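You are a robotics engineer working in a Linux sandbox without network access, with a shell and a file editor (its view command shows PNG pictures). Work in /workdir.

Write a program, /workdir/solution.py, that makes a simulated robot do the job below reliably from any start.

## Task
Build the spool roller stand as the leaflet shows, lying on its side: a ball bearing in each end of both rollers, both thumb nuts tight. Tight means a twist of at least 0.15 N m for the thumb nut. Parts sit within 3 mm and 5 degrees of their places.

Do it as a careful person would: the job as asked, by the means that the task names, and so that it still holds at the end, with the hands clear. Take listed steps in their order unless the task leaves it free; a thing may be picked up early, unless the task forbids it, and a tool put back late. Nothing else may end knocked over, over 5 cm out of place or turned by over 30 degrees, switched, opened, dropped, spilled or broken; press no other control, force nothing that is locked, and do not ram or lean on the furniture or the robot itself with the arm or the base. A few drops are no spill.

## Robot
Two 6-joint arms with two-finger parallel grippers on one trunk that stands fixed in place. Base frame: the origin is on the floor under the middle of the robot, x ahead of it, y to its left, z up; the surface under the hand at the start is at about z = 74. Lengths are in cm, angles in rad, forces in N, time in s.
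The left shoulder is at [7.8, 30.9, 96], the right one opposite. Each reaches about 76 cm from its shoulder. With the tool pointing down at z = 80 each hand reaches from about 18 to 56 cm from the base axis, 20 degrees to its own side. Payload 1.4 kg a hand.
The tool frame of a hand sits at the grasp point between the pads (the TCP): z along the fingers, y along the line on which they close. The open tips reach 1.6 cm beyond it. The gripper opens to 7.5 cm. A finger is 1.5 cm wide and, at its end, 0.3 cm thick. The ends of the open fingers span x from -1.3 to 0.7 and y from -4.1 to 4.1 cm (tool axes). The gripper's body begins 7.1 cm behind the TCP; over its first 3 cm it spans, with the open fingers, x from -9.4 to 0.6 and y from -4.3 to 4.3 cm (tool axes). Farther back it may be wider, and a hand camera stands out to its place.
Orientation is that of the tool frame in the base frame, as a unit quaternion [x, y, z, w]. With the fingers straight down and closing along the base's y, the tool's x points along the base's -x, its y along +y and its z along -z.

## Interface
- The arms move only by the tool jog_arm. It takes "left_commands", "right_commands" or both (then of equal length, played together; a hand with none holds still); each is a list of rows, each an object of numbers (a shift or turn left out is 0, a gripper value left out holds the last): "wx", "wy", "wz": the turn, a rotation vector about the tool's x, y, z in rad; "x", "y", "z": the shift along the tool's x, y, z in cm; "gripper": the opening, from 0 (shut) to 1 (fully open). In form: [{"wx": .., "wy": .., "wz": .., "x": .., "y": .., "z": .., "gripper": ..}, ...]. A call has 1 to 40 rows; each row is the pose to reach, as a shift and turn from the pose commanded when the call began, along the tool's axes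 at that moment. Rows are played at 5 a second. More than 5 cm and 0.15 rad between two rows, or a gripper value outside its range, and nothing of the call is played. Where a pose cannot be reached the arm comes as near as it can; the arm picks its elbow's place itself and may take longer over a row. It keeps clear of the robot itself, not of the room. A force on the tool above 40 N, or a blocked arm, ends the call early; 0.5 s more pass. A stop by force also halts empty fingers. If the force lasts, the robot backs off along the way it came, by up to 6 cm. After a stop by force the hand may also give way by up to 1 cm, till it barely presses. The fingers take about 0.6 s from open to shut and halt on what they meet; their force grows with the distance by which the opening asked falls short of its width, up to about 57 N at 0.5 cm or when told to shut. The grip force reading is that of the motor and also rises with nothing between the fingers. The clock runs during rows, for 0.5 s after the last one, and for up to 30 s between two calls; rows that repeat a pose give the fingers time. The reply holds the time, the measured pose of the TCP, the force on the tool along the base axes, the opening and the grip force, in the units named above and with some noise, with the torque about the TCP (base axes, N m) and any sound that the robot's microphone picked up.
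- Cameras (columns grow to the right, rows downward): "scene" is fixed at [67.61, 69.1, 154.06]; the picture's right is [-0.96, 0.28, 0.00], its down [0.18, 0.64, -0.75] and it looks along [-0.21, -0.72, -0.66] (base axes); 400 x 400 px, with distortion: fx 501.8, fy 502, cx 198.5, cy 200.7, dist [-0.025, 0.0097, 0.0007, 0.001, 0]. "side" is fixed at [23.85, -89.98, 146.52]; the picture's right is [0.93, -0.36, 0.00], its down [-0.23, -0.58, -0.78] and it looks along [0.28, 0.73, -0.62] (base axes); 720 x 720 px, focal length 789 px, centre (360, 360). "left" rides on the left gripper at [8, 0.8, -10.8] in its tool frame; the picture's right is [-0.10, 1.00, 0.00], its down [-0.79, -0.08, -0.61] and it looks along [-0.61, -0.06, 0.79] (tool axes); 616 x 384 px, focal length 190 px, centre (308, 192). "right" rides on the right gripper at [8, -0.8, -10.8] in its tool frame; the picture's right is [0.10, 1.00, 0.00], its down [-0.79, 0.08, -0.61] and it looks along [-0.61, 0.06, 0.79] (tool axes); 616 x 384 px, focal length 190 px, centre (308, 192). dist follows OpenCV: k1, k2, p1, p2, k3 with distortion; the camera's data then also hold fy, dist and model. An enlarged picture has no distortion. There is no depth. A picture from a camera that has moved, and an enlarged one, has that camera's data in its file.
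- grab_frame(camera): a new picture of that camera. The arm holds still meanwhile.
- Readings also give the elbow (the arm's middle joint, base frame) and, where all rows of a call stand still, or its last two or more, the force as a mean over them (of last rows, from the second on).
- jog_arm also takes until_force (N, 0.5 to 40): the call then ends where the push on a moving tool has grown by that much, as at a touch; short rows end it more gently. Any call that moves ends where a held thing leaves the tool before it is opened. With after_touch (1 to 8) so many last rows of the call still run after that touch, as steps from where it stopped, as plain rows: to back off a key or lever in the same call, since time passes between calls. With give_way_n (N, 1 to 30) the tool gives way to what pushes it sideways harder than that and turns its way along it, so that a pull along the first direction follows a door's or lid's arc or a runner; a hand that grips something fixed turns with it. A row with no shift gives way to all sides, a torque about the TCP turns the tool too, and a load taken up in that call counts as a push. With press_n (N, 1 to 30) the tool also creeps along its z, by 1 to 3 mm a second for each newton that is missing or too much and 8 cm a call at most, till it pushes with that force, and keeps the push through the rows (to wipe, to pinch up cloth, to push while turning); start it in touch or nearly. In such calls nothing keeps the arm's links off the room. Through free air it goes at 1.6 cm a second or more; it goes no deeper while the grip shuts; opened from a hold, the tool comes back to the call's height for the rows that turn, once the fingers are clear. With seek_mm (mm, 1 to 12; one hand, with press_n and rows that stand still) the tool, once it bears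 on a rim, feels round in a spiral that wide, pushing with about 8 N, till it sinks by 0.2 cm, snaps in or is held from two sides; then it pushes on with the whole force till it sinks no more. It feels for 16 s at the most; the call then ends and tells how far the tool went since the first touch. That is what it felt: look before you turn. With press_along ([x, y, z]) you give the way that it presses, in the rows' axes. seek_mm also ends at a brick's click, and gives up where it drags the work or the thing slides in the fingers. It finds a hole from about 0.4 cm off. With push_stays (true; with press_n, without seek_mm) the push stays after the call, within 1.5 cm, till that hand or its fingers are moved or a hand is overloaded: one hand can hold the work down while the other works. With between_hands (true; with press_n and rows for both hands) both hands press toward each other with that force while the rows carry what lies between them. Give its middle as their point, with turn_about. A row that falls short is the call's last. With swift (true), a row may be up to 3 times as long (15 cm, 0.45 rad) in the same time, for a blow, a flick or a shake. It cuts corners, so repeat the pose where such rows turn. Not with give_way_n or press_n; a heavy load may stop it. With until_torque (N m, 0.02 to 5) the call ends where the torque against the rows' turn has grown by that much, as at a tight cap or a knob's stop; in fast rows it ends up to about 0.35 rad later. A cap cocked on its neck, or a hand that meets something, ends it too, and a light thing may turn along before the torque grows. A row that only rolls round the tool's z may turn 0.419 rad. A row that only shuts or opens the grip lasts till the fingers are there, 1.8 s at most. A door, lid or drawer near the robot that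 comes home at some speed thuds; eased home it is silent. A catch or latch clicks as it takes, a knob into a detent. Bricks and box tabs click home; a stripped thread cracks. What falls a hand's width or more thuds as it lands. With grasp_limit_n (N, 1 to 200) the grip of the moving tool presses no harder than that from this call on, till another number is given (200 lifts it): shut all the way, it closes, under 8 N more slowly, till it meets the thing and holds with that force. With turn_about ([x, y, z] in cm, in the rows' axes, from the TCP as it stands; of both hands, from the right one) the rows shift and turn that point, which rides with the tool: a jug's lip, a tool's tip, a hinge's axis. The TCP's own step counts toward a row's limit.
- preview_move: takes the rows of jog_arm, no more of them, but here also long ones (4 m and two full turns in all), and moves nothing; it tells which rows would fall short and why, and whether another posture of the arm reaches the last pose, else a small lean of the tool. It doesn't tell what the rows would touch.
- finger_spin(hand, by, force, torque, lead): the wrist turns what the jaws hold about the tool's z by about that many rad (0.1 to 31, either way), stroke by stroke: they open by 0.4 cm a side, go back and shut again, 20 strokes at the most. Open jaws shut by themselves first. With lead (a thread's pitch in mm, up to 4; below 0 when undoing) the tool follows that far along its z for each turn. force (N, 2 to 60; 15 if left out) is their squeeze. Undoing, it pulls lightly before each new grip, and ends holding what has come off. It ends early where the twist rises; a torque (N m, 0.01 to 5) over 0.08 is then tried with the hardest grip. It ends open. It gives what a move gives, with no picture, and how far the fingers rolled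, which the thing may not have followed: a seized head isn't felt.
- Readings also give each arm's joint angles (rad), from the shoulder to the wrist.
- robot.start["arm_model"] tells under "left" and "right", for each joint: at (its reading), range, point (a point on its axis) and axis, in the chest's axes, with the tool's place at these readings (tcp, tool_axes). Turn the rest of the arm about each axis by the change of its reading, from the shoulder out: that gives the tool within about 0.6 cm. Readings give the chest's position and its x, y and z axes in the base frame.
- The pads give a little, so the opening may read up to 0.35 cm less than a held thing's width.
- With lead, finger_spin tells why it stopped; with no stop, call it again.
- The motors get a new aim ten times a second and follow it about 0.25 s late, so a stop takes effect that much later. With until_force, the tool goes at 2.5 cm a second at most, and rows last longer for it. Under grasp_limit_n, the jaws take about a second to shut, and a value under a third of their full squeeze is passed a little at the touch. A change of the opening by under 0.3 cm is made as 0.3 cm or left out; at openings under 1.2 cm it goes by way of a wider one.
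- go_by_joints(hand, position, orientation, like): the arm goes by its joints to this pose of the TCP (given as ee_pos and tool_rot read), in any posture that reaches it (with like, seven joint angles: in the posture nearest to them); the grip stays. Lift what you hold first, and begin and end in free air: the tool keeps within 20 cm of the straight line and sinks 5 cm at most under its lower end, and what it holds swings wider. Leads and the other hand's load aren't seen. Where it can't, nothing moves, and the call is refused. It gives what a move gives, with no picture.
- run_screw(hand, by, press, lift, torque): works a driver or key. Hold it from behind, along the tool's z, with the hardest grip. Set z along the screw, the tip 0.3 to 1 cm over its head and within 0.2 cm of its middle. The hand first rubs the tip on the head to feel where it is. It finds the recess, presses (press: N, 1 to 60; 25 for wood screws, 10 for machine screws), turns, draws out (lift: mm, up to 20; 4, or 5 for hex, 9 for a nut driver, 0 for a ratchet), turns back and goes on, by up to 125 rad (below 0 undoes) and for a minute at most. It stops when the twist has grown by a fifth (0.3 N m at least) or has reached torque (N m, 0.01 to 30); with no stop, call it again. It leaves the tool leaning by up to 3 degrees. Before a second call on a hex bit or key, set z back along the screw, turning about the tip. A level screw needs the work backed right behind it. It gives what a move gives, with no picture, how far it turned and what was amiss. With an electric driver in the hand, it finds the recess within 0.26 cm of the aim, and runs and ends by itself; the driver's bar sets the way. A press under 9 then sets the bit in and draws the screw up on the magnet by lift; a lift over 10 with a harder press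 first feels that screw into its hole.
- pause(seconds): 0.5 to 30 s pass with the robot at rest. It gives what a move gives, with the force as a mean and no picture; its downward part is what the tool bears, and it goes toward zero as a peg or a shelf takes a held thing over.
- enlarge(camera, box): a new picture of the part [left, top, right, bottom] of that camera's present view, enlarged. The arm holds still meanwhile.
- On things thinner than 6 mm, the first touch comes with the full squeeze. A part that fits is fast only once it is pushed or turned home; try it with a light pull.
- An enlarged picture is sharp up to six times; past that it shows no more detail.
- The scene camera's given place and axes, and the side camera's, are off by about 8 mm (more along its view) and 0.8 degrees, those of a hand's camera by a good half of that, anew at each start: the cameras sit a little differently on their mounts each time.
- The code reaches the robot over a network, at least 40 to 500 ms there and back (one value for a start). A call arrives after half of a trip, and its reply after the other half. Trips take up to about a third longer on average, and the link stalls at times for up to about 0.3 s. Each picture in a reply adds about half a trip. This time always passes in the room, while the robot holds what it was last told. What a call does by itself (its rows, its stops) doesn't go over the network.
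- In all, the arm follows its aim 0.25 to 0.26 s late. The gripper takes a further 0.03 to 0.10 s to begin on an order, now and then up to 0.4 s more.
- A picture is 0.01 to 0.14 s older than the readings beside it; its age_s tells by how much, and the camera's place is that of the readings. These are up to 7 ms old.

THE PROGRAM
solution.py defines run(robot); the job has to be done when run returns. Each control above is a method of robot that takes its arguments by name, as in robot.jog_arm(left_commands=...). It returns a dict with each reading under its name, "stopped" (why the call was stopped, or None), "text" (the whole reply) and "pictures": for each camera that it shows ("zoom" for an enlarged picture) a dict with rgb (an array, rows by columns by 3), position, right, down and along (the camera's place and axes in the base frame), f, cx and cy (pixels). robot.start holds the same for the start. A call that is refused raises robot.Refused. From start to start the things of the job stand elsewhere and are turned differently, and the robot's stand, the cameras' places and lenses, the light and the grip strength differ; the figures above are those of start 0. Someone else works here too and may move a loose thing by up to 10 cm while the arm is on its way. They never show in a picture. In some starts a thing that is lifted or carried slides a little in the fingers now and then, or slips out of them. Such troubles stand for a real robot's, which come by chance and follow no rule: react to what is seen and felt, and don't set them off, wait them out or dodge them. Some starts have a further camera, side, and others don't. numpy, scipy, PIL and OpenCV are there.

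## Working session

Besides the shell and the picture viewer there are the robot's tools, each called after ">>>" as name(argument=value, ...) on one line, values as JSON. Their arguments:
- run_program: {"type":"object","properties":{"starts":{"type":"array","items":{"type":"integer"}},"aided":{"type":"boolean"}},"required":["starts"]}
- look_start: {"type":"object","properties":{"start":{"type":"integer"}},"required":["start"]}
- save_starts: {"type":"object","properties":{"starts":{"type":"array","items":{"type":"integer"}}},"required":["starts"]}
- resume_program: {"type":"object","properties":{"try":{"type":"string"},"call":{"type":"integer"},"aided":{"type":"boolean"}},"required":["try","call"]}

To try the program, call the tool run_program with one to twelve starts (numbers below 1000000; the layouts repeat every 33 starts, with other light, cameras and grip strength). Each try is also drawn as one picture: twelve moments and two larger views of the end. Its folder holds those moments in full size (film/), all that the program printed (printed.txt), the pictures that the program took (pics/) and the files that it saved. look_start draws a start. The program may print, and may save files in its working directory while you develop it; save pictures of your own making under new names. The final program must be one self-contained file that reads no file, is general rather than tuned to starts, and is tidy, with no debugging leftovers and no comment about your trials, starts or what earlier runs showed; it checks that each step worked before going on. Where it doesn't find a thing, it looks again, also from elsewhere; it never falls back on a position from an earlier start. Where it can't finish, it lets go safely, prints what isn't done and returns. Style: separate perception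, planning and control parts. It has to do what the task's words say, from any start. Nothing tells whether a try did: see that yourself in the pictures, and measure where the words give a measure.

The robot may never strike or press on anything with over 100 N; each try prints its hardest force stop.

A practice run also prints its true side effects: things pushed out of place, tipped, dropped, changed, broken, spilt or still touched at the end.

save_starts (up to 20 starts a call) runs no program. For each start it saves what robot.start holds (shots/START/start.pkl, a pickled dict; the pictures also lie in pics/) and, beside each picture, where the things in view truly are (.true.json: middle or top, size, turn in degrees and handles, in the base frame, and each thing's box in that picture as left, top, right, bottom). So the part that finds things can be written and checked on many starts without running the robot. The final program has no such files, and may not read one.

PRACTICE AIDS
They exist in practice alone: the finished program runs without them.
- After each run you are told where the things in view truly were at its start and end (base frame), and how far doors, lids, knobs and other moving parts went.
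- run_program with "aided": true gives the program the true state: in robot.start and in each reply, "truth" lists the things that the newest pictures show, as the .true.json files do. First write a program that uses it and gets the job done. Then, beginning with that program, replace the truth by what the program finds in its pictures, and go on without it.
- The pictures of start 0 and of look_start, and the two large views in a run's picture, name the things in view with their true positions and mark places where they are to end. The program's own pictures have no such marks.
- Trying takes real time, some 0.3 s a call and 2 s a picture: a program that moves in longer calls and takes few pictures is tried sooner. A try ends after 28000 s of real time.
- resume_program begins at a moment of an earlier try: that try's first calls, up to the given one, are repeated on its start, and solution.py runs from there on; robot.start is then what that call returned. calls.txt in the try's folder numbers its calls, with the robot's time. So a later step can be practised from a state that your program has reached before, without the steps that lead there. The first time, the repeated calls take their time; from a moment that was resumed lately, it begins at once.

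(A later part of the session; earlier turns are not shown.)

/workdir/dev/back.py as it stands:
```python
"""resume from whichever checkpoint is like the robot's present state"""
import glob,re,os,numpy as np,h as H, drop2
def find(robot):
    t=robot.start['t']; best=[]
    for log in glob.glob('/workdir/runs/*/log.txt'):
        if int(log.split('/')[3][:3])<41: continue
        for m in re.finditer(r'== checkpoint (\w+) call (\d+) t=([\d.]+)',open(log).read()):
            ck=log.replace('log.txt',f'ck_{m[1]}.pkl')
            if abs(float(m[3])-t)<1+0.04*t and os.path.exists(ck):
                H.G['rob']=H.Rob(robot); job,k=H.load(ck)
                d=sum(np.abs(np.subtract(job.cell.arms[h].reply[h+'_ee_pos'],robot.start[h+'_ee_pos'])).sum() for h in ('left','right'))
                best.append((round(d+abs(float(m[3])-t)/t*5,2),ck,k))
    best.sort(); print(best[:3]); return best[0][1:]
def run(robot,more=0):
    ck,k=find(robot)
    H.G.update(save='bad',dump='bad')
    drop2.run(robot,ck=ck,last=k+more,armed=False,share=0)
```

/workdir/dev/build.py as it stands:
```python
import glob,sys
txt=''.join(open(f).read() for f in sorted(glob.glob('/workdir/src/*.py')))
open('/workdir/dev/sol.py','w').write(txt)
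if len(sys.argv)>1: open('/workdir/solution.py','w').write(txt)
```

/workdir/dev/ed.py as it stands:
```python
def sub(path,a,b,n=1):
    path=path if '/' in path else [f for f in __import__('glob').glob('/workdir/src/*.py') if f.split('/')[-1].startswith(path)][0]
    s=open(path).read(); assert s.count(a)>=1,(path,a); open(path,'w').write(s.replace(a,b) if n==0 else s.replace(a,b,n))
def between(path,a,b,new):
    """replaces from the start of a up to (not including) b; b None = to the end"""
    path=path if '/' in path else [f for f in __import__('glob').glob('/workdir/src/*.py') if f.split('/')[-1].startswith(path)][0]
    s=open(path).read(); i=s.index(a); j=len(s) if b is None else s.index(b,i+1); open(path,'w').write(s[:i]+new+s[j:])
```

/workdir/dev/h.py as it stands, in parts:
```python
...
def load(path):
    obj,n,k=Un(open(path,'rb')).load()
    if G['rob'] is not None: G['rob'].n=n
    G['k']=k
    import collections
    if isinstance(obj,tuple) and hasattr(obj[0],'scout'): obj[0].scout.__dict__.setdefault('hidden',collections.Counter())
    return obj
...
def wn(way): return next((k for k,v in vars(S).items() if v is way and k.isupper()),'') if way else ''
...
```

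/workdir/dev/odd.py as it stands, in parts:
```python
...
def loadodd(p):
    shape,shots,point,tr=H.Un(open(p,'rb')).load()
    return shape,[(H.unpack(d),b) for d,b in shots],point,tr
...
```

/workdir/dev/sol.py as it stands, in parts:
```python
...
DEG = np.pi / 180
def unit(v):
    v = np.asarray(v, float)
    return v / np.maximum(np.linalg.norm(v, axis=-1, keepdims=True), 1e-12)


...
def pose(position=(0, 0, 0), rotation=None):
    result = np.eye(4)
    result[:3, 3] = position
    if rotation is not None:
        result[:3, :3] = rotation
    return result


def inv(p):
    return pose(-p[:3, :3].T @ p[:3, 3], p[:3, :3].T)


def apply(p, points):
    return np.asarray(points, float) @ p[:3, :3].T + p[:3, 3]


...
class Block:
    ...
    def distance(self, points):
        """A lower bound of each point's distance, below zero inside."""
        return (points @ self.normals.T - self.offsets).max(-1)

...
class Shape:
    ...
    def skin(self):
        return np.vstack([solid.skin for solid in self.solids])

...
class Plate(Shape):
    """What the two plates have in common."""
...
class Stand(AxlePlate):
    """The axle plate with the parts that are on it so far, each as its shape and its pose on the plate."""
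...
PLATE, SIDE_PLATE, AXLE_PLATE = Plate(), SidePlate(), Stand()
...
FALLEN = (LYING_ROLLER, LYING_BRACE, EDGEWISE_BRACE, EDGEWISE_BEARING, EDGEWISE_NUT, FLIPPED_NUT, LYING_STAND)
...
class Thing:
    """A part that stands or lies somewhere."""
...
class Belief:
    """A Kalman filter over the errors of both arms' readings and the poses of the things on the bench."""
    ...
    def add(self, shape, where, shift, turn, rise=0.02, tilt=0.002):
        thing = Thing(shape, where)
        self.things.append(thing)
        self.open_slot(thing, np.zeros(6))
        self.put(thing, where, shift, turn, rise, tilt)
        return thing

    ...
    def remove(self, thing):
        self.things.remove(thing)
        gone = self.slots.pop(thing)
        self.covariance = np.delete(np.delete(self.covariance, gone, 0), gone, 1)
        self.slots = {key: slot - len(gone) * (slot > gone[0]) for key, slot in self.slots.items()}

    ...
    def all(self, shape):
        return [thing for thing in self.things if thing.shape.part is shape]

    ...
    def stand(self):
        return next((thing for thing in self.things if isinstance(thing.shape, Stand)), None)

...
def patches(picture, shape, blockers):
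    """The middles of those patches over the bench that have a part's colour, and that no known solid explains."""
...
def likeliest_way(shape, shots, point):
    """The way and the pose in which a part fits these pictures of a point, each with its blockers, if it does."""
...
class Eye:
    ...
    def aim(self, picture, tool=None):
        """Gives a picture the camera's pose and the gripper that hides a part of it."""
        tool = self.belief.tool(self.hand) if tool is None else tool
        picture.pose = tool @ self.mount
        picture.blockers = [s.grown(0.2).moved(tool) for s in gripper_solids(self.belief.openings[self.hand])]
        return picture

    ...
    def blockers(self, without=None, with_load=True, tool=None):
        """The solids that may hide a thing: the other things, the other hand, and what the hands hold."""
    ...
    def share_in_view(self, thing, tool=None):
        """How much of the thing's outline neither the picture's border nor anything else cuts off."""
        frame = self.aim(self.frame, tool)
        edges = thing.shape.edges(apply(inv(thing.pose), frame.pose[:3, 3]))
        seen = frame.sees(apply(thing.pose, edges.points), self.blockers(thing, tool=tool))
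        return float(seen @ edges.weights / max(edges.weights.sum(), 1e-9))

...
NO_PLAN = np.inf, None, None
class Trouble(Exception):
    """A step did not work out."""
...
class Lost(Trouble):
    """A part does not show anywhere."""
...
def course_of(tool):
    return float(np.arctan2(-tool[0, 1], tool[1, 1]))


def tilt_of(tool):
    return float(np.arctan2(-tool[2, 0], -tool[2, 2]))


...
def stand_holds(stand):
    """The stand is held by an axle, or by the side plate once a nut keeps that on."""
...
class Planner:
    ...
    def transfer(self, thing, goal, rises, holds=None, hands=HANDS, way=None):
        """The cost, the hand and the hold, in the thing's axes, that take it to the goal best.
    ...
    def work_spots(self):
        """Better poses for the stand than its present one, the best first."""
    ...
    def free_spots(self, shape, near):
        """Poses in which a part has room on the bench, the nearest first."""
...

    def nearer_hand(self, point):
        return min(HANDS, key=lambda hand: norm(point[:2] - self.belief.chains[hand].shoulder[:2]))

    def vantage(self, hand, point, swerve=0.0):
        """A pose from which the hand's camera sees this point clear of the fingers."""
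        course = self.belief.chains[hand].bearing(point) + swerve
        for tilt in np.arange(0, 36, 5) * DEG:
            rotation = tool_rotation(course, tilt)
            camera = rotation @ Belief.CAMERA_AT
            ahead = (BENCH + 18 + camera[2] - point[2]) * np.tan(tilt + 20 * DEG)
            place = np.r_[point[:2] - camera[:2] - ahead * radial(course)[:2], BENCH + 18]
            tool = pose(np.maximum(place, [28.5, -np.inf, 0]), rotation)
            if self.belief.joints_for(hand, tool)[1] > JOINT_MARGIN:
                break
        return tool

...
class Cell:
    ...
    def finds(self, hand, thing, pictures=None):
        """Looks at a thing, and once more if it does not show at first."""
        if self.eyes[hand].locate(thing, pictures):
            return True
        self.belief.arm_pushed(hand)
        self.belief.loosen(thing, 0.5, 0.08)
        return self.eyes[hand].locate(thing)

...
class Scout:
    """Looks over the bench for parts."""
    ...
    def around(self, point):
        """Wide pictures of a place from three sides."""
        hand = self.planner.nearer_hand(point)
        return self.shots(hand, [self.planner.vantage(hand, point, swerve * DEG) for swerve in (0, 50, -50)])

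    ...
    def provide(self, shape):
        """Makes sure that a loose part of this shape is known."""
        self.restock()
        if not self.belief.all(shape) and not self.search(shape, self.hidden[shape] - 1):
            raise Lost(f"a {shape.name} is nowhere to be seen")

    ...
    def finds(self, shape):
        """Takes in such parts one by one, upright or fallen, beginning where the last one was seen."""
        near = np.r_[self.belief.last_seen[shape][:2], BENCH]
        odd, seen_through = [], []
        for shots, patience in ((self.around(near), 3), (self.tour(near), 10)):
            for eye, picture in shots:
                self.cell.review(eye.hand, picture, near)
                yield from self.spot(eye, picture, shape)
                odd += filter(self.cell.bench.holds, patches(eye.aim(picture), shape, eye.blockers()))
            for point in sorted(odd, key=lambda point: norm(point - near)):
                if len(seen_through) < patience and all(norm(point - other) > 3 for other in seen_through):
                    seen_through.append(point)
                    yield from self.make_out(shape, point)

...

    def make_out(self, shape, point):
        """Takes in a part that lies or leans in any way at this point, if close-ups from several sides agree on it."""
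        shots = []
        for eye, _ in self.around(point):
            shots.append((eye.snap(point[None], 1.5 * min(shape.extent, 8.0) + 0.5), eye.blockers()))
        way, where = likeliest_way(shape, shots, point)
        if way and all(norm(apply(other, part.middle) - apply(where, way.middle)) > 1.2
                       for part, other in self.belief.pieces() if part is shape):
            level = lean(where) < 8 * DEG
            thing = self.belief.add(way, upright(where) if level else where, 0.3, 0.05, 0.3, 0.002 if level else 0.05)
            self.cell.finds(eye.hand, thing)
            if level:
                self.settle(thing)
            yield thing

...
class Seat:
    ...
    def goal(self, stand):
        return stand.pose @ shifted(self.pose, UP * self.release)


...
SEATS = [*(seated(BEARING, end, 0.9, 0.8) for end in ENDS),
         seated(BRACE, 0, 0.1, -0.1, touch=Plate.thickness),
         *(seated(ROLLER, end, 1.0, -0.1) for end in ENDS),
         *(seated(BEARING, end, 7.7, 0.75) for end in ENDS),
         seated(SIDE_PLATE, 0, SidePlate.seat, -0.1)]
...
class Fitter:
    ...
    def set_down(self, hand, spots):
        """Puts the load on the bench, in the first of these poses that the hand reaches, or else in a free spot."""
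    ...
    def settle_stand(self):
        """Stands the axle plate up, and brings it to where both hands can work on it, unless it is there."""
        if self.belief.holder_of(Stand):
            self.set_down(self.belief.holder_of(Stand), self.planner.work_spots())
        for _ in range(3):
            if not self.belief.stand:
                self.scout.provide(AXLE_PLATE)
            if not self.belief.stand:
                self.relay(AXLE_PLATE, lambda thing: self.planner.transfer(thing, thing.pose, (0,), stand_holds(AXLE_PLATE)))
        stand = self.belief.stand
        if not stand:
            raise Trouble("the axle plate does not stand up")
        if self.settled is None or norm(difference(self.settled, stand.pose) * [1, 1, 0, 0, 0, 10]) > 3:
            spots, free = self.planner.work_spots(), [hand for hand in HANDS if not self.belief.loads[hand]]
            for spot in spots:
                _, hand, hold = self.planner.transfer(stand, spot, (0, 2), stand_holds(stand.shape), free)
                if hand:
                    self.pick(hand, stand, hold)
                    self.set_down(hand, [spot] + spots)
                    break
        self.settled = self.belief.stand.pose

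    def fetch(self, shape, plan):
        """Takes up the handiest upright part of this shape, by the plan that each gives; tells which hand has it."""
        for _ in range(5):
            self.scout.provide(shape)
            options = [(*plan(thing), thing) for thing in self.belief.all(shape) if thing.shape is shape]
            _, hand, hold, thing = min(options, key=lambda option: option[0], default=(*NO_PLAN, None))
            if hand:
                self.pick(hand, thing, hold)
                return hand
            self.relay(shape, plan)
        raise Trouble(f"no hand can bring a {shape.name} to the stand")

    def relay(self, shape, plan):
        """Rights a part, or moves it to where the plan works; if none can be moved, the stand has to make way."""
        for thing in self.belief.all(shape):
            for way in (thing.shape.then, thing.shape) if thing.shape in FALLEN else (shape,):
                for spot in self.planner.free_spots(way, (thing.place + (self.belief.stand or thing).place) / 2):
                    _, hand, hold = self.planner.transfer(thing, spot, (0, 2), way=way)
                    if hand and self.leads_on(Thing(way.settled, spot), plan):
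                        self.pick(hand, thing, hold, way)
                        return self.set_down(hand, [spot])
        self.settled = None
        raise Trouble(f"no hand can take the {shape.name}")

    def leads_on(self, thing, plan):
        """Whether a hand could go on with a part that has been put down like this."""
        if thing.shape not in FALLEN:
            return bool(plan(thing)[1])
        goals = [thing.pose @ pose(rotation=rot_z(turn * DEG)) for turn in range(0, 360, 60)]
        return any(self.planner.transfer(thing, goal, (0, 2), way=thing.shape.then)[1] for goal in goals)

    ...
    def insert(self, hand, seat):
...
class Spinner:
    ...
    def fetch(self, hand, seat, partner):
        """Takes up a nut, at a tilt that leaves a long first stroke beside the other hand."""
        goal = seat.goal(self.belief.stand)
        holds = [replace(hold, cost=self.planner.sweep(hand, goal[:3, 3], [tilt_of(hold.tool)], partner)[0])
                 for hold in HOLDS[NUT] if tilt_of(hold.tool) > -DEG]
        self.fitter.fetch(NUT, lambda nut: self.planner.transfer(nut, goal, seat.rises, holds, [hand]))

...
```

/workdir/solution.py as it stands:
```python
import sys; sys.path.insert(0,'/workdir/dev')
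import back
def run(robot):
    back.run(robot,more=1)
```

```bash
cd /workdir && cat > /tmp/e2.py <<'EOF'
import sys; sys.path.insert(0,'/workdir/dev')
from ed import sub, between
sub('i_','''                yield from self.spot(eye, picture, shape)
                odd += filter(self.cell.bench.holds, patches(eye.aim(picture), shape, eye.blockers()))
''','''                spotted = list(self.spot(eye, picture, shape))
                odd += filter(self.cell.bench.holds, patches(eye.aim(picture), shape, eye.blockers()))
                yield from [thing for thing in spotted if self.borne_out(thing, picture)]
''')
sub('i_','''    def make_out(self''','''    def borne_out(self, thing, picture):
        """Looks from another side at a thing that this picture has shown, and forgets it if it does not fit from there."""
        hand = self.planner.nearer_hand(thing.place)
        eye, seen_from = self.cell.eyes[hand], unit(picture.pose[:3, 3] - thing.place)
        views = [view for view in self.planner.vantages(hand, thing.place) if eye.share_in_view(thing, view) > 0.6]
        views.sort(key=lambda view: unit(apply(view, Belief.CAMERA_AT) - thing.place) @ seen_from)
        if next(self.shots(hand, views), None) and not self.cell.finds(hand, thing):
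            self.belief.remove(thing)
        return thing in self.belief.things

    def make_out(self''')
sub('i_','''[self.planner.vantage(hand, point, swerve * DEG) for swerve in (0, 50, -50)])''','''self.planner.vantages(hand, point))''')
sub('f_','''    def vantage(self, hand, point, swerve=0.0):''','''    def vantages(self, hand, point):
        return [self.vantage(hand, point, swerve * DEG) for swerve in (0, 50, -50)]

    def vantage(self, hand, point, swerve):''')
sub('f_','''    def nearer_hand(self''','''    def in_the_way(self, thing):
        """Whether a loose part lies on the stand or against it."""
        points = apply(inv(self.belief.stand.pose) @ thing.pose, thing.shape.skin())
        return Plate.solids[0].distance(points * [1, 1, 0]).min() < 0.5

    def nearer_hand(self''')
between('j_','    def fetch(self','    def leads_on','''    def fetch(self, shape, plan):
        """Takes up the handiest upright part of this shape, by the plan that each gives; tells which hand has it."""
        for _ in range(5):
            self.scout.provide(shape)
            things = list(filter(self.planner.in_the_way, self.belief.all(shape))) or self.belief.all(shape)
            options = [(*plan(thing), thing) for thing in things if thing.shape is shape]
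            _, hand, hold, thing = min(options, key=lambda option: option[0], default=(*NO_PLAN, None))
            if hand:
                self.pick(hand, thing, hold)
                return hand
            self.relay(things, plan)
        raise Trouble(f"no hand can bring a {shape.name} to the stand")

    def relay(self, things, plan):
        """Rights one of these parts, or moves it to where the plan works; if none can be moved, the stand has to make way."""
        for thing in things:
            for way in (thing.shape.then, thing.shape) if thing.shape in FALLEN else (thing.shape,):
                for spot in self.planner.free_spots(way, (thing.place + (self.belief.stand or thing).place) / 2):
                    _, hand, hold = self.planner.transfer(thing, spot, (0, 2), way=way)
                    if hand and self.leads_on(Thing(way.settled, spot), plan):
                        self.pick(hand, thing, hold, way)
                        return self.set_down(hand, [spot])
        self.settled = None
        raise Trouble(f"no hand can take the {things[0].shape.name}")

''')
sub('j_','''                self.relay(AXLE_PLATE, lambda thing: self.planner.transfer(thing, thing.pose, (0,), stand_holds(AXLE_PLATE)))''',
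'''                self.relay(self.belief.all(AXLE_PLATE),
                           lambda thing: self.planner.transfer(thing, thing.pose, (0,), stand_holds(AXLE_PLATE)))''')
EOF
python3 /tmp/e2.py && python3 dev/build.py && cd dev && cat > t_case.py <<'EOF'
"""offline: would the planner take a part lying like this?"""
import h as H, sol as S, numpy as np, time
from scipy.spatial.transform import Rotation as R
def case(ck,way,where,seat,forget=()):
    job,k=H.load(ck); b,P,F=job.belief,job.cell.planner,job.fitter
    for h in S.HANDS: b.loads[h]=None
    thing=b.add(way,where,.1,.02)
    class Done(Exception): pass
    def pick(h,t,hold,way=None): print('  PICK',h,H.wn(t.shape),'->',H.wn(way),t.place,'tilt %.0f course %.0f'%(S.tilt_of(t.pose@hold.tool)/S.DEG,S.course_of(t.pose@hold.tool)/S.DEG)); raise Done
    F.pick=pick; job.scout.provide=lambda s:None
    t0=time.time()
    try: F.fetch(seat.shape,lambda t:P.transfer(t,seat.goal(b.stand),seat.rises))
    except Done: pass
    except S.Trouble as e: print('  TROUBLE',e,'spots',[s[:2,3] for s in P.work_spots()[:2]])
    print('  %.0fs'%(time.time()-t0),'stand',b.stand.place,'in the way',P.in_the_way(thing))
    return job,thing
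if __name__=='__main__':
    from odd import loadodd
    S.find_shape=H._find
    shape,shots,point,tr=loadodd('/workdir/runs/042_start371/f/odd196.pkl'); way,where=S.likeliest_way(shape,shots,point)
    case('/workdir/runs/042_start371/ck_04b.pkl',way,where,S.SEATS[2])
EOF
python3 t_case.py; grep -E "LANDED|found" ../runs/042_start375/log.txt | head -8
```

```text
  TROUBLE no hand can take the cross brace spots [array([47., -1.]), array([47.,  2.])]
  11s stand [41.06  0.4  74.01] in the way True
  LANDED axle plate [([38.2, -0.5, 79.0], 0, -93, [74.0, 84.1])] stand None
  found axle plate [38.05 -0.61 74.  ]
  LANDED bearing [([39.0, -2.1, 75.1], 0, 162, [74.8, 75.5])] stand [38.05 -0.52]
  found bearing [38.8  -2.39 74.92]
  LANDED bearing [([39.1, 6.4, 75.1], 0, -162, [74.8, 75.5])] stand [38.22 -0.61]
  found bearing [39.06  6.29 74.92]
  found bearing [33.82  4.16 74.88]
  LANDED cross brace [([40.8, -3.7, 74.4], 90, -13, [74.0, 74.8])] stand [33.08  5.98]
```

```bash
cd /workdir/dev && python3 - <<'EOF'
from t_case import *
case('/workdir/runs/042_start375/ck_03b.pkl',S.BEARING,S.pose((39.06,6.29,74.85)),S.SEATS[1])
case('/workdir/runs/042_start375/ck_02b.pkl',S.BEARING,S.pose((38.8,-2.39,74.85)),S.SEATS[0])
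EOF
cd /workdir; time python3 dev/t_plan.py 2>&1 | tail -8; cat dev/stub.py; python3 -m pyflakes dev/sol.py 2>/dev/null | head
```

```text
  PICK left BEARING ->  [39.06  6.29 74.85] tilt 30 course -75
  2s stand [38.22 -0.61 74.  ] in the way True
  PICK right BEARING ->  [38.8  -2.39 74.85] tilt 10 course 90
  1s stand [38.05 -0.52 74.  ] in the way True
25 ax 0.2 (44,1,98) 0.5 | | r 0.8 h60 t30 s160 nut 0.5@20 | l 0.9 h60 t30 s160 nut 0.5@30 11s
26 ax 0.0 (36,-6,82) 0.4 | | r 0.9 h60 t30 s160 nut 0.4@20 | l 0.8 h60 t30 s160 nut 0.4@20 11s
27 ax 0.0 (34,11,98) 1.2 | | r 1.0 h60 t30 s160 nut 0.7@30 | l 0.7 h60 t30 s160 nut 1.9@30 12s
28 ax 0.1 (37,-3,82) 0.1 | side 7.7 | r 0.8 h60 t30 s160 nut 0.9@40 | l 0.7 h60 t30 s160 nut 0.4@20 12s
29 ax 0.0 (38,0,90) 0.0 | | r 0.8 h60 t30 s160 nut 0.4@20 | l 0.8 h60 t30 s160 nut 0.4@20 13s
30 ax 0.1 (38,-4,75) 0.4 | | r 0.9 h60 t30 s160 nut 0.4@20 | l 0.9 h60 t30 s160 nut 0.4@20 13s
31 ax 0.3 (38,0,90) 0.0 | side 9.5 | r 0.8 h60 t30 s160 nut 0.4@20 | l 0.8 h60 t30 s160 nut 1.0@40 12s
32 ax 0.3 (45,-2,75) 1.2 | | r 1.0 h60 t30 s160 nut 0.4@20 | l 1.0 h60 t30 s150 nut 1.0@30 11s
import sys; sys.path.insert(0,'/workdir/dev')
import h as H
def run(robot):
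    H.G.update(save='bad',dump='bad')
    H.drive(robot)
real	6m40.623s
user	6m39.407s
sys	0m1.182s
```

```bash
cd /workdir && cp dev/stub.py solution.py
```

```text
(no output)
```

>>> run_program(starts=[412,413,414,415,416,417,418,419,420,421,422,423], aided=true)

```text
start 412: the program ran to its end; ended at 2840 s after 1100 calls; force stops 0; side effects: none; picture: runs/046_start412/film.png
truly, at the start (base frame, cm): axle plate middle [44.4, -0.8, 79.0], turned -132.0 degrees; ball bearing middle [31.7, 33.8, 75.9], turned -87.0 degrees; flanged roller middle [36.8, 11.3, 77.7], turned 147.0 degrees; ball bearing middle [32.2, 23.4, 75.9], turned -87.0 degrees; ball bearing middle [31.9, 28.6, 75.9], turned -87.0 degrees; flanged roller middle [49.5, 38.9, 77.7], turned -7.0 degrees; ball bearing middle [32.4, 18.2, 75.9], turned -87.0 degrees; cross brace middle [38.9, -33.5, 79.0], turned -85.0 degrees; side plate middle [52.8, -19.1, 75.6], turned -119.0 degrees; thumb nut middle [40.9, -18.8, 74.7], turned -174.0 degrees; thumb nut middle [34.0, -3.5, 74.7], turned 30.0 degrees; peg board middle [32.0, 26.0, 75.1], turned -87.0 degrees; brace holder middle [38.9, -33.5, 74.6], turned -85.0 degrees; plate rest middle [52.8, -19.1, 74.6], turned -119.0 degrees
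truly, at the end (base frame, cm): axle plate middle [43.9, -0.2, 79.0], turned -86.0 degrees; ball bearing middle [44.2, -5.4, 75.3], turned -162.0 degrees; flanged roller middle [44.2, -5.4, 78.7], turned 157.0 degrees; ball bearing middle [44.2, -5.4, 82.1], turned -56.0 degrees; ball bearing middle [43.5, 4.9, 82.1], turned -147.0 degrees; flanged roller middle [43.5, 4.9, 78.7], turned 123.0 degrees; ball bearing middle [43.5, 4.9, 75.3], turned -126.0 degrees; cross brace middle [43.9, -0.2, 78.6], turned -86.0 degrees; side plate middle [43.9, -0.2, 82.9], turned -87.0 degrees; thumb nut middle [44.2, -5.4, 84.0], turned -33.0 degrees; thumb nut middle [43.5, 4.9, 84.0], turned 156.0 degrees; brace holder middle [38.9, -33.5, 74.6], turned -85.0 degrees; peg board middle [32.5, 26.0, 75.1], turned -88.0 degrees; plate rest middle [52.8, -19.1, 74.6], turned -119.0 degrees
unted 9.30 ([83.3, 84.7], 155.0) [43.56  0.48] 95
== checkpoint end call 1100 t=2839.8 cpu=450
DONE

start 413: the program ran to its end; ended at 1525 s after 529 calls; force stops 0; side effects: none; picture: runs/046_start413/film.png
truly, at the start (base frame, cm): axle plate middle [46.8, 5.9, 79.0], turned 129.0 degrees; ball bearing middle [34.2, 33.3, 75.9], turned -96.0 degrees; flanged roller middle [42.7, 26.7, 77.7], turned -4.0 degrees; ball bearing middle [33.2, 23.0, 75.9], turned -96.0 degrees; ball bearing middle [33.7, 28.1, 75.9], turned -96.0 degrees; flanged roller middle [35.9, 43.4, 77.7], turned 59.0 degrees; ball bearing middle [32.7, 17.8, 75.9], turned -96.0 degrees; cross brace middle [38.1, -25.0, 79.0], turned -118.0 degrees; side plate middle [50.6, -13.6, 75.6], turned -84.0 degrees; thumb nut middle [38.9, -14.0, 74.7], turned 2.0 degrees; thumb nut middle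 [32.9, -12.7, 74.7], turned -172.0 degrees; peg board middle [33.4, 25.5, 75.1], turned -96.0 degrees; brace holder middle [38.1, -25.0, 74.6], turned -118.0 degrees; plate rest middle [50.6, -13.6, 74.6], turned -84.0 degrees
truly, at the end (base frame, cm): axle plate middle [41.4, 0.8, 79.0], turned 88.0 degrees; flanged roller middle [41.3, -4.4, 78.7], turned -53.0 degrees; flanged roller middle [41.7, 5.9, 78.7], turned -53.0 degrees; ball bearing middle [41.3, -4.4, 75.3], turned -122.0 degrees; cross brace middle [41.4, 0.8, 78.6], turned -92.0 degrees; side plate middle [41.4, 0.8, 82.9], turned -92.0 degrees; thumb nut middle [41.6, 5.9, 84.0], turned 49.0 degrees; thumb nut middle [41.3, -4.4, 84.0], turned -81.0 degrees; peg board middle [33.7, 25.5, 75.1], turned -96.0 degrees; brace holder middle [38.2, -25.0, 74.6], turned -118.0 degrees
 counted 9.30 ([83.3, 84.7], 48.0) [40.7   0.15] 88
== checkpoint end call 529 t=1525.2 cpu=90
DONE

start 414: the program ran to its end; ended at 1827 s after 653 calls; force stops 0; side effects: none; picture: runs/046_start414/film.png
truly, at the start (base frame, cm): axle plate middle [52.9, -5.2, 79.0], turned 168.0 degrees; ball bearing middle [49.3, 18.8, 75.9], turned -95.0 degrees; flanged roller middle [34.5, 8.8, 77.7], turned 81.0 degrees; ball bearing middle [48.4, 8.5, 75.9], turned -95.0 degrees; ball bearing middle [48.8, 13.6, 75.9], turned -95.0 degrees; flanged roller middle [50.4, 33.4, 77.7], turned -148.0 degrees; ball bearing middle [48.0, 3.3, 75.9], turned -95.0 degrees; cross brace middle [59.0, -34.8, 79.0], turned -50.0 degrees; side plate middle [45.8, -23.5, 75.6], turned -111.0 degrees; thumb nut middle [41.4, -7.2, 74.7], turned -81.0 degrees; thumb nut middle [34.2, -17.0, 74.7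], turned 93.0 degrees; peg board middle [48.6, 11.0, 75.1], turned -95.0 degrees; plate rest middle [45.8, -23.5, 74.6], turned -111.0 degrees; brace holder middle [59.0, -34.8, 74.6], turned -50.0 degrees
truly, at the end (base frame, cm): axle plate middle [35.2, -5.0, 79.0], turned 88.0 degrees; ball bearing middle [35.0, -10.2, 75.3], turned -115.0 degrees; flanged roller middle [35.1, -10.2, 78.7], turned 80.0 degrees; ball bearing middle [35.4, 0.2, 82.1], turned -140.0 degrees; ball bearing middle [35.4, 0.2, 75.3], turned -124.0 degrees; flanged roller middle [35.5, 0.2, 78.7], turned 151.0 degrees; ball bearing middle [35.0, -10.2, 82.1], turned -100.0 degrees; cross brace middle [35.2, -5.0, 78.6], turned -92.0 degrees; side plate middle [35.2, -5.0, 82.9], turned -93.0 degrees; thumb nut middle [35.4, 0.2, 84.0], turned -54.0 degrees; thumb nut middle [35.0, -10.2, 84.0], turned 138.0 degrees; plate rest middle [45.8, -23.5, 74.6], turned -111.0 degrees; brace holder middle [59.3, -34.9, 74.6], turned -51.0 degrees
ounted 9.30 ([83.3, 84.7], -56.0) [34.68 -5.56] 88
== checkpoint end call 653 t=1826.5 cpu=112
DONE

start 415: the program ran to its end; ended at 1238 s after 510 calls; force stops 0; side effects: none; picture: runs/046_start415/film.png
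truly, at the start (base frame, cm): axle plate middle [59.9, -2.9, 79.0], turned 40.0 degrees; ball bearing middle [40.7, 19.8, 75.9], turned -75.0 degrees; flanged roller middle [55.5, 13.1, 77.7], turned 21.0 degrees; ball bearing middle [43.3, 9.7, 75.9], turned -75.0 degrees; ball bearing middle [42.0, 14.7, 75.9], turned -75.0 degrees; flanged roller middle [50.8, 33.7, 77.7], turned -50.0 degrees; ball bearing middle [44.6, 4.6, 75.9], turned -75.0 degrees; cross brace middle [36.8, -40.6, 79.0], turned -98.0 degrees; side plate middle [53.1, -25.9, 75.6], turned -100.0 degrees; thumb nut middle [37.1, -18.8, 74.7], turned -173.0 degrees; thumb nut middle [42.4, -15.2, 74.7], turned 92.0 degrees; peg board middle [42.6, 12.2, 75.1], turned -75.0 degrees; plate rest middle [53.1, -25.9, 74.6], turned -100.0 degrees; brace holder middle [36.8, -40.6, 74.6], turned -98.0 degrees
truly, at the end (base frame, cm): axle plate middle [37.7, -2.4, 79.0], turned 96.0 degrees; ball bearing middle [38.3, -7.5, 82.1], turned -115.0 degrees; flanged roller middle [37.2, 2.8, 78.7], turned -21.0 degrees; ball bearing middle [38.3, -7.5, 75.3], turned -59.0 degrees; ball bearing middle [37.2, 2.8, 75.3], turned -141.0 degrees; flanged roller middle [38.3, -7.5, 78.7], turned -115.0 degrees; ball bearing middle [37.2, 2.8, 82.1], turned -84.0 degrees; cross brace middle [37.7, -2.3, 78.6], turned -84.0 degrees; side plate middle [37.7, -2.3, 82.9], turned -84.0 degrees; thumb nut middle [38.3, -7.5, 84.0], turned -60.0 degrees; thumb nut middle [37.1, 2.8, 84.0], turned 112.0 degrees; brace holder middle [37.0, -40.6, 74.6], turned -98.0 degrees; plate rest middle [53.1, -25.9, 74.6], turned -100.0 degrees; peg board middle [42.8, 12.1, 75.1], turned -76.0 degrees
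counted 9.30 ([83.3, 84.7], 110.0) [36.36 -2.77] 96
== checkpoint end call 510 t=1237.5 cpu=90
DONE

start 416: the program ran to its end; ended at 1279 s after 514 calls; force stops 0; side effects: none; picture: runs/046_start416/film.png
truly, at the start (base frame, cm): axle plate middle [43.1, -3.2, 79.0], turned -28.0 degrees; ball bearing middle [41.0, 24.7, 75.9], turned -82.0 degrees; flanged roller middle [61.2, 0.6, 77.7], turned -86.0 degrees; ball bearing middle [42.5, 14.4, 75.9], turned -82.0 degrees; ball bearing middle [41.8, 19.5, 75.9], turned -82.0 degrees; flanged roller middle [60.0, 23.7, 77.7], turned 30.0 degrees; ball bearing middle [43.2, 9.2, 75.9], turned -82.0 degrees; cross brace middle [64.6, -47.1, 79.0], turned -94.0 degrees; side plate middle [52.7, -29.8, 75.6], turned -83.0 degrees; thumb nut middle [60.3, -17.0, 74.7], turned 24.0 degrees; thumb nut middle [38.9, -31.0, 74.7], turned -69.0 degrees; peg board middle [42.1, 17.0, 75.1], turned -82.0 degrees; plate rest middle [52.7, -29.8, 74.6], turned -83.0 degrees
truly, at the end (base frame, cm): axle plate middle [40.6, -4.8, 79.0], turned -94.0 degrees; ball bearing middle [40.3, -10.0, 75.3], turned -123.0 degrees; flanged roller middle [40.9, 0.3, 78.7], turned -93.0 degrees; ball bearing middle [40.9, 0.4, 75.3], turned -153.0 degrees; ball bearing middle [40.3, -10.0, 82.1], turned -127.0 degrees; flanged roller middle [40.3, -10.0, 78.7], turned -33.0 degrees; ball bearing middle [40.9, 0.4, 82.1], turned -124.0 degrees; cross brace middle [40.6, -4.8, 78.6], turned -94.0 degrees; side plate middle [40.6, -4.8, 82.9], turned 86.0 degrees; thumb nut middle [40.9, 0.4, 84.0], turned 177.0 degrees; thumb nut middle [40.3, -10.0, 84.0], turned 50.0 degrees; plate rest middle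 [52.7, -29.8, 74.6], turned -83.0 degrees; peg board middle [42.3, 16.9, 75.1], turned -82.0 degrees
7 counted 9.30 ([83.3, 84.7], 176.0) [40.6 -5. ] 87
== checkpoint end call 514 t=1278.8 cpu=80
DONE

start 417: the program ran to its end; ended at 1320 s after 500 calls; force stops 0; side effects: none; picture: runs/046_start417/film.png
truly, at the start (base frame, cm): axle plate middle [60.9, 16.1, 79.0], turned -33.0 degrees; ball bearing middle [47.9, 49.1, 75.9], turned -60.0 degrees; flanged roller middle [41.0, 11.2, 77.7], turned -141.0 degrees; ball bearing middle [53.2, 40.1, 75.9], turned -60.0 degrees; ball bearing middle [50.6, 44.6, 75.9], turned -60.0 degrees; flanged roller middle [37.9, 54.4, 77.7], turned 162.0 degrees; ball bearing middle [55.8, 35.7, 75.9], turned -60.0 degrees; cross brace middle [40.9, -11.1, 79.0], turned -86.0 degrees; side plate middle [67.0, -12.7, 75.6], turned -89.0 degrees; thumb nut middle [52.8, -3.6, 74.7], turned -65.0 degrees; thumb nut middle [52.0, -27.8, 74.7], turned -97.0 degrees; peg board middle [51.9, 42.4, 75.1], turned -60.0 degrees; brace holder middle [40.9, -11.1, 74.6], turned -86.0 degrees
truly, at the end (base frame, cm): axle plate middle [46.9, 0.6, 79.0], turned -109.0 degrees; ball bearing middle [48.6, 5.5, 82.1], turned -113.0 degrees; flanged roller middle [45.3, -4.3, 78.7], turned -155.0 degrees; ball bearing middle [45.3, -4.3, 75.3], turned -111.0 degrees; ball bearing middle [48.6, 5.5, 75.3], turned -92.0 degrees; flanged roller middle [48.6, 5.5, 78.7], turned 73.0 degrees; ball bearing middle [45.3, -4.3, 82.1], turned -107.0 degrees; cross brace middle [46.9, 0.6, 78.6], turned -109.0 degrees; side plate middle [46.9, 0.6, 82.9], turned -109.0 degrees; thumb nut middle [48.6,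 5.5, 84.0], turned -92.0 degrees; thumb nut middle [45.2, -4.3, 84.0], turned 21.0 degrees; peg board middle [52.1, 42.5, 75.1], turned -60.0 degrees
counted 9.30 ([83.3, 84.7], -93.0) [45.84  2.77] 74
== checkpoint end call 500 t=1319.5 cpu=85
DONE

start 418: the program ran to its end; ended at 1238 s after 533 calls; force stops 0; side effects: none; picture: runs/046_start418/film.png
truly, at the start (base frame, cm): axle plate middle [62.6, -3.9, 79.0], turned 139.0 degrees; ball bearing middle [41.0, 31.0, 75.9], turned -72.0 degrees; flanged roller middle [48.9, 6.3, 77.7], turned 84.0 degrees; ball bearing middle [44.3, 21.1, 75.9], turned -72.0 degrees; ball bearing middle [42.6, 26.1, 75.9], turned -72.0 degrees; flanged roller middle [66.9, 22.7, 77.7], turned 111.0 degrees; ball bearing middle [45.9, 16.2, 75.9], turned -72.0 degrees; cross brace middle [47.0, -26.5, 79.0], turned -64.0 degrees; side plate middle [61.7, -22.8, 75.6], turned -107.0 degrees; thumb nut middle [41.5, -13.9, 74.7], turned -57.0 degrees; thumb nut middle [41.0, -7.7, 74.7], turned -23.0 degrees; peg board middle [43.5, 23.6, 75.1], turned -72.0 degrees; brace holder middle [47.0, -26.5, 74.6], turned -64.0 degrees; plate rest middle [61.7, -22.8, 74.6], turned -107.0 degrees
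truly, at the end (base frame, cm): axle plate middle [40.3, 4.9, 79.0], turned 88.0 degrees; ball bearing middle [40.2, -0.3, 82.1], turned -110.0 degrees; flanged roller middle [40.2, -0.3, 78.7], turned 70.0 degrees; ball bearing middle [40.2, -0.3, 75.3], turned -74.0 degrees; ball bearing middle [40.4, 10.0, 82.1], turned -109.0 degrees; flanged roller middle [40.5, 10.0, 78.7], turned 72.0 degrees; ball bearing middle [40.4, 10.0, 75.3], turned -143.0 degrees; cross brace middle [40.3, 4.9, 78.6], turned -91.0 degrees; side plate middle [40.3, 4.9, 82.9], turned -92.0 degrees; thumb nut middle [40.1, -0.3, 84.0], turned 45.0 degrees; thumb nut middle [40.4, 10.1, 84.0], turned -7.0 degrees; brace holder middle [47.0, -26.5, 74.6], turned -64.0 degrees; peg board middle [43.6, 23.4, 75.1], turned -71.0 degrees
 counted 9.30 ([83.3, 84.7], -8.0) [38.89  4.54] 88
== checkpoint end call 533 t=1237.5 cpu=88
DONE

start 419: the program ran to its end; ended at 1281 s after 527 calls; force stops 0; side effects: none; picture: runs/046_start419/film.png
truly, at the start (base frame, cm): axle plate middle [30.0, -18.0, 79.0], turned 58.0 degrees; ball bearing middle [25.1, 26.8, 75.9], turned -96.0 degrees; flanged roller middle [44.1, 17.5, 77.7], turned -126.0 degrees; ball bearing middle [24.1, 16.5, 75.9], turned -96.0 degrees; ball bearing middle [24.6, 21.6, 75.9], turned -96.0 degrees; flanged roller middle [42.1, 26.6, 77.7], turned -59.0 degrees; ball bearing middle [23.6, 11.3, 75.9], turned -96.0 degrees; cross brace middle [27.6, -35.1, 79.0], turned -81.0 degrees; side plate middle [46.1, -18.0, 75.6], turned -119.0 degrees; thumb nut middle [46.2, -34.9, 74.7], turned 84.0 degrees; thumb nut middle [56.8, -30.9, 74.7], turned -44.0 degrees; peg board middle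 [24.3, 19.0, 75.1], turned -96.0 degrees; brace holder middle [27.6, -35.1, 74.6], turned -81.0 degrees; plate rest middle [46.1, -18.0, 74.6], turned -119.0 degrees; leaflet middle [65.6, -1.9, 87.3], turned -91.0 degrees
truly, at the end (base frame, cm): axle plate middle [40.0, 1.1, 79.0], turned 86.0 degrees; ball bearing middle [40.4, 6.3, 75.3], turned -67.0 degrees; flanged roller middle [40.4, 6.3, 78.7], turned -176.0 degrees; ball bearing middle [40.4, 6.3, 82.1], turned -93.0 degrees; ball bearing middle [39.7, -4.1, 75.3], turned 173.0 degrees; flanged roller middle [39.7, -4.1, 78.7], turned -93.0 degrees; ball bearing middle [39.7, -4.1, 82.1], turned -94.0 degrees; cross brace middle [40.0, 1.1, 78.6], turned -94.0 degrees; side plate middle [40.0, 1.1, 82.9], turned -94.0 degrees; thumb nut middle [39.7, -4.1, 84.0], turned -143.0 degrees; thumb nut middle [40.4, 6.3, 84.0], turned -49.0 degrees; brace holder middle [27.8, -35.1, 74.6], turned -81.0 degrees; peg board middle [24.5, 19.1, 75.1], turned -95.0 degrees; plate rest middle [46.1, -18.0, 74.6], turned -119.0 degrees
counted 9.30 ([83.3, 84.7], -50.0) [39.37  0.54] 87
== checkpoint end call 527 t=1280.9 cpu=86
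DONE

start 420: the program ran to its end; ended at 1188 s after 476 calls; force stops 0; side effects: none; picture: runs/046_start420/film.png
truly, at the start (base frame, cm): axle plate middle [36.0, 8.6, 79.0], turned 142.0 degrees; ball bearing middle [32.4, 48.5, 75.9], turned -106.0 degrees; flanged roller middle [29.7, 22.2, 77.7], turned 162.0 degrees; ball bearing middle [29.5, 38.5, 75.9], turned -106.0 degrees; ball bearing middle [30.9, 43.5, 75.9], turned -106.0 degrees; flanged roller middle [44.1, 34.1, 77.7], turned -29.0 degrees; ball bearing middle [28.0, 33.5, 75.9], turned -106.0 degrees; cross brace middle [36.0, -23.9, 79.0], turned -67.0 degrees; side plate middle [46.5, -7.6, 75.6], turned -101.0 degrees; thumb nut middle [53.2, -23.0, 74.7], turned 77.0 degrees; thumb nut middle [30.1, -15.1, 74.7], turned 71.0 degrees; peg board middle [30.2, 41.0, 75.1], turned -106.0 degrees; brace holder middle [36.0, -23.9, 74.6], turned -67.0 degrees; plate rest middle [46.5, -7.6, 74.6], turned -101.0 degrees; leaflet middle [68.0, 20.2, 87.3], turned -89.0 degrees
truly, at the end (base frame, cm): axle plate middle [37.3, 1.6, 79.0], turned 90.0 degrees; ball bearing middle [37.3, -3.6, 75.3], turned -166.0 degrees; flanged roller middle [37.4, -3.6, 78.7], turned 137.0 degrees; ball bearing middle [37.3, -3.6, 82.1], turned 136.0 degrees; ball bearing middle [37.4, 6.8, 75.3], turned -173.0 degrees; flanged roller middle [37.4, 6.8, 78.7], turned -105.0 degrees; ball bearing middle [37.4, 6.8, 82.1], turned 165.0 degrees; cross brace middle [37.4, 1.6, 78.6], turned -90.0 degrees; side plate middle [37.4, 1.7, 82.9], turned -91.0 degrees; thumb nut middle [37.3, -3.6, 84.0], turned -165.0 degrees; thumb nut middle [37.4, 6.8, 84.0], turned 163.0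 degrees; peg board middle [30.5, 41.3, 75.1], turned -106.0 degrees; brace holder middle [36.0, -23.9, 74.6], turned -67.0 degrees
counted 9.30 ([83.3, 84.7], 163.0) [37.84  0.99] 90
== checkpoint end call 476 t=1187.9 cpu=78
DONE

start 421: the program ran to its end; ended at 1411 s after 532 calls; force stops 0; side effects: none; picture: runs/046_start421/film.png
truly, at the start (base frame, cm): axle plate middle [45.6, 6.5, 79.0], turned -168.0 degrees; ball bearing middle [46.5, 41.6, 75.9], turned -89.0 degrees; flanged roller middle [38.4, 23.1, 77.7], turned 95.0 degrees; ball bearing middle [46.7, 31.2, 75.9], turned -89.0 degrees; ball bearing middle [46.6, 36.4, 75.9], turned -89.0 degrees; flanged roller middle [36.9, 50.4, 77.7], turned 94.0 degrees; ball bearing middle [46.8, 26.0, 75.9], turned -89.0 degrees; cross brace middle [53.1, -32.5, 79.0], turned -113.0 degrees; side plate middle [55.9, -17.8, 75.6], turned -67.0 degrees; thumb nut middle [35.8, -4.9, 74.7], turned -176.0 degrees; thumb nut middle [36.9, -11.7, 74.7], turned 99.0 degrees; peg board middle [46.7, 33.8, 75.1], turned -89.0 degrees; plate rest middle [55.9, -17.8, 74.6], turned -67.0 degrees
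truly, at the end (base frame, cm): axle plate middle [45.4, 0.5, 79.0], turned 94.0 degrees; ball bearing middle [45.8, -4.7, 82.1], turned -146.0 degrees; flanged roller middle [45.7, -4.7, 78.7], turned 71.0 degrees; ball bearing middle [45.0, 5.7, 75.3], turned -128.0 degrees; ball bearing middle [45.7, -4.7, 75.3], turned -141.0 degrees; flanged roller middle [45.0, 5.7, 78.7], turned 11.0 degrees; ball bearing middle [45.0, 5.7, 82.1], turned -107.0 degrees; cross brace middle [45.4, 0.5, 78.6], turned -86.0 degrees; side plate middle [45.4, 0.4, 82.9], turned -85.0 degrees; thumb nut middle [45.7, -4.7, 84.0], turned -95.0 degrees; thumb nut middle [45.0, 5.7, 84.0], turned -164.0 degrees; peg board middle [46.8, 33.9, 75.1], turned -89.0 degrees; brace holder middle [53.1, -32.5, 74.6], turned -113.0 degrees
ounted 9.30 ([83.3, 84.8], -96.0) [45.37  0.53] -85
== checkpoint end call 532 t=1410.6 cpu=91
DONE

start 422: the program ran to its end; ended at 1306 s after 477 calls; force stops 0; side effects: none; picture: runs/046_start422/film.png
truly, at the start (base frame, cm): axle plate middle [42.9, -14.7, 79.0], turned 97.0 degrees; ball bearing middle [34.5, 24.7, 75.9], turned -94.0 degrees; flanged roller middle [55.7, 2.5, 77.7], turned 71.0 degrees; ball bearing middle [33.7, 14.4, 75.9], turned -94.0 degrees; ball bearing middle [34.1, 19.5, 75.9], turned -94.0 degrees; flanged roller middle [55.8, 16.3, 77.7], turned -129.0 degrees; ball bearing middle [33.3, 9.2, 75.9], turned -94.0 degrees; cross brace middle [47.7, -47.2, 79.0], turned -122.0 degrees; side plate middle [56.4, -24.0, 75.6], turned -58.0 degrees; thumb nut middle [41.7, 7.4, 74.7], turned -65.0 degrees; thumb nut middle [34.5, -23.6, 74.7], turned 94.0 degrees; peg board middle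 [33.9, 17.0, 75.1], turned -94.0 degrees; brace holder middle [47.7, -47.2, 74.6], turned -122.0 degrees
truly, at the end (base frame, cm): axle plate middle [39.2, -6.2, 79.0], turned 84.0 degrees; ball bearing middle [39.7, -1.0, 82.1], turned -111.0 degrees; flanged roller middle [39.8, -1.0, 78.7], turned 39.0 degrees; ball bearing middle [38.8, -11.4, 75.3], turned -68.0 degrees; ball bearing middle [38.8, -11.4, 82.1], turned -115.0 degrees; flanged roller middle [38.8, -11.4, 78.7], turned -175.0 degrees; ball bearing middle [39.7, -1.0, 75.3], turned -108.0 degrees; cross brace middle [39.2, -6.2, 78.6], turned -95.0 degrees; side plate middle [39.2, -6.1, 82.9], turned 84.0 degrees; thumb nut middle [39.7, -1.0, 84.0], turned 58.0 degrees; thumb nut middle [38.7, -11.4, 84.0], turned -174.0 degrees; brace holder middle [47.9, -47.3, 74.6], turned -122.0 degrees; peg board middle [34.1, 16.9, 75.1], turned -95.0 degrees; plate rest middle [56.4, -24.0, 74.6], turned -58.0 degrees
 counted 9.30 ([83.3, 84.7], 57.0) [38.63 -6.18] 84
== checkpoint end call 477 t=1305.5 cpu=85
DONE

start 423: the program ran to its end; ended at 1165 s after 480 calls; force stops 0; side effects: none; picture: runs/046_start423/film.png
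truly, at the start (base frame, cm): axle plate middle [41.7, 12.3, 79.0], turned -22.0 degrees; ball bearing middle [31.2, 42.5, 75.9], turned -76.0 degrees; flanged roller middle [44.8, 22.5, 77.7], turned 29.0 degrees; ball bearing middle [33.7, 32.4, 75.9], turned -76.0 degrees; ball bearing middle [32.4, 37.5, 75.9], turned -76.0 degrees; flanged roller middle [53.4, 38.8, 77.7], turned 73.0 degrees; ball bearing middle [35.0, 27.4, 75.9], turned -76.0 degrees; cross brace middle [30.6, -19.0, 79.0], turned -67.0 degrees; side plate middle [44.1, -12.5, 75.6], turned -129.0 degrees; thumb nut middle [57.9, -4.5, 74.7], turned -91.0 degrees; thumb nut middle [38.3, -1.5, 74.7], turned -74.0 degrees; peg board middle [33.1, 35.0, 75.1], turned -76.0 degrees; brace holder middle [30.6, -19.0, 74.6], turned -67.0 degrees; plate rest middle [44.1, -12.5, 74.6], turned -129.0 degrees; leaflet middle [72.0, 16.7, 87.3], turned -92.0 degrees
truly, at the end (base frame, cm): axle plate middle [35.9, 11.8, 79.0], turned -88.0 degrees; ball bearing middle [36.1, 6.6, 82.1], turned -150.0 degrees; flanged roller middle [35.7, 17.0, 78.7], turned -20.0 degrees; ball bearing middle [35.7, 17.0, 82.1], turned -140.0 degrees; ball bearing middle [35.7, 17.0, 75.3], turned -127.0 degrees; flanged roller middle [36.2, 6.6, 78.7], turned 21.0 degrees; ball bearing middle [36.1, 6.6, 75.3], turned -121.0 degrees; cross brace middle [35.9, 11.8, 78.6], turned -88.0 degrees; side plate middle [35.9, 11.7, 82.9], turned -88.0 degrees; thumb nut middle [36.1, 6.6, 84.0], turned 48.0 degrees; thumb nut middle [35.7, 17.0, 84.0], turned -59.0 degrees; peg board middle [33.3, 35.0, 75.1], turned -75.0 degrees; brace holder middle [30.8, -19.0, 74.6], turned -67.0 degrees; plate rest middle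 [44.1, -12.5, 74.6], turned -129.0 degrees
counted 9.30 ([83.3, 84.7], -61.0) [35.81 11.6 ] 94
== checkpoint end call 480 t=1165.1 cpu=81
DONE
```

```bash
cd /workdir && for s in $(seq 412 423); do echo "== $s $(stat -c %y runs/046_start$s/film.png | cut -c12-19) first ck $(stat -c %y runs/046_start$s/ck_00.pkl | cut -c12-19)"; grep -E "TROUBLE|RECOVER|search|forget|STOPPED|REAIM|TAMP" runs/046_start$s/log.txt | cut -c1-150 | head -40; done
```

```text
== 412 00:00:00 first ck 09:08:43
  search [53] roller 0 [45.  0. 74.]
  forget [57] thumb nut [ 40.22 -17.74  73.99]
  forget [62] roller [35.78 12.67 73.99]
  forget [62] side plate [ 52.22 -18.    75.2 ]
  forget [110] thumb nut [33.19 -2.43 73.99]
  search [227] thumb nut 0 [33.19 -2.43 73.99]
  search [256] side plate 0 [ 52.22 -18.    75.2 ]
  forget [277] axle plate [42.04 -1.96 74.  ]
  TROUBLE [277] Missing the axle plate is not where it was < locate measure approach insert place fit
  RECOVER [277] False
  forget [289] axle plate [41.93 -1.95 74.  ]
  TROUBLE [289] Missing the axle plate is not where it was < locate measure approach insert place fit
  RECOVER [289] False
  forget [301] axle plate [41.89 -1.96 74.  ]
  TROUBLE [301] Missing the axle plate is not where it was < locate measure approach insert place fit
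  RECOVER [301] True
  TROUBLE [325] Trouble a finger has come down on something beside the bearing < pick fetch place fit attempt
  RECOVER [325] False
  forget [336] bearing [40.27 38.49 74.01]
  TROUBLE [336] Missing a part is not where it was < come_down reach_for pick fetch
  RECOVER [336] False
  search [343] bearing 0 [40.27 38.49 74.01]
  TROUBLE [358] Trouble a finger has come down on something beside the bearing < pick fetch place fit attempt
  RECOVER [358] True
   REAIM [1.15 1.13 1.18]
   REAIM [0.34 0.33 0.35]
   REAIM [-0.3  -0.28 -0.3 ]
  TROUBLE [416] Trouble the bearing does not go in < insert place fit attempt drive run <module>
  RECOVER [416] False
  search [563] roller 0 [41.94 -8.17 74.91]
  TROUBLE [651] Slipped the roller does not show in the fingers < locate_load measure level_reached insert place fit
  RECOVER [651] False
  TROUBLE [683] Slipped the roller does not show in the fingers < locate_load measure approach insert place fit
  RECOVER [683] False
  TROUBLE [694] Slipped the roller does not show in the fingers < locate_load measure approach insert place fit
  RECOVER [694] True
  TROUBLE [706] Slipped the roller does not show in the fingers < locate_load set_down put_aside recover attempt
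  forget [712] roller [30.04  7.02 74.  ]
  TROUBLE [712] Missing the roller is not where it was < locate set_down put_aside recover attempt
  RECOVER [712] False
== 413 00:00:00 first ck 09:08:01
  forget [153] roller [35.23 43.18 74.  ]
  TROUBLE [153] Missing the roller is not where it was < locate reach_for pick fetch
  RECOVER [153] False
  search [160] roller 0 [35.23 43.18 74.  ]
== 414 00:00:00 first ck 09:07:26
  TROUBLE [120] Slipped the bearing does not show in the fingers < locate_load measure level_reached insert place fit
  RECOVER [120] False
  TROUBLE [142] Slipped the bearing does not show in the fingers < locate_load measure level_reached insert place fit
  RECOVER [142] False
  TROUBLE [170] Slipped the bearing does not show in the fingers < locate_load measure level_reached insert place fit
  RECOVER [170] True
  forget [495] thumb nut [41.   -7.69 73.99]
  TROUBLE [495] Missing the thumb nut is not where it was < locate reach_for pick relay
  RECOVER [495] False
  search [502] thumb nut 0 [41.   -7.69 73.99]
  forget [533] thumb nut [51.11 -7.13 74.  ]
  TROUBLE [533] Missing the thumb nut is not where it was < locate reach_for pick fetch
  RECOVER [533] False
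  search [541] thumb nut 0 [51.11 -7.13 74.  ]
== 415 00:00:00 first ck 09:07:25
== 416 00:00:00 first ck 09:08:01
   REAIM [-1.13 -0.66 -1.51]
== 417 00:00:00 first ck 09:07:26
== 418 00:00:00 first ck 09:08:37
== 419 00:00:00 first ck 09:07:25
== 420 00:00:00 first ck 09:08:42
== 421 00:00:00 first ck 09:07:58
   REAIM [ 0.61  0.62 -0.7 ]
   REAIM [ 0.08  0.08 -0.09]
  TROUBLE [292] Trouble the right arm did not get to its place < travel come_down reach_for pick
  RECOVER [292] False
  forget [448] axle plate [44.78  0.91 74.  ]
  TROUBLE [448] Missing the axle plate is not where it was < locate measure line_up start fasten attempt
  RECOVER [448] False
== 422 00:00:00 first ck 09:08:01
== 423 00:00:00 first ck 09:08:38
   REAIM [-0.44 -0.26 -0.41]
```

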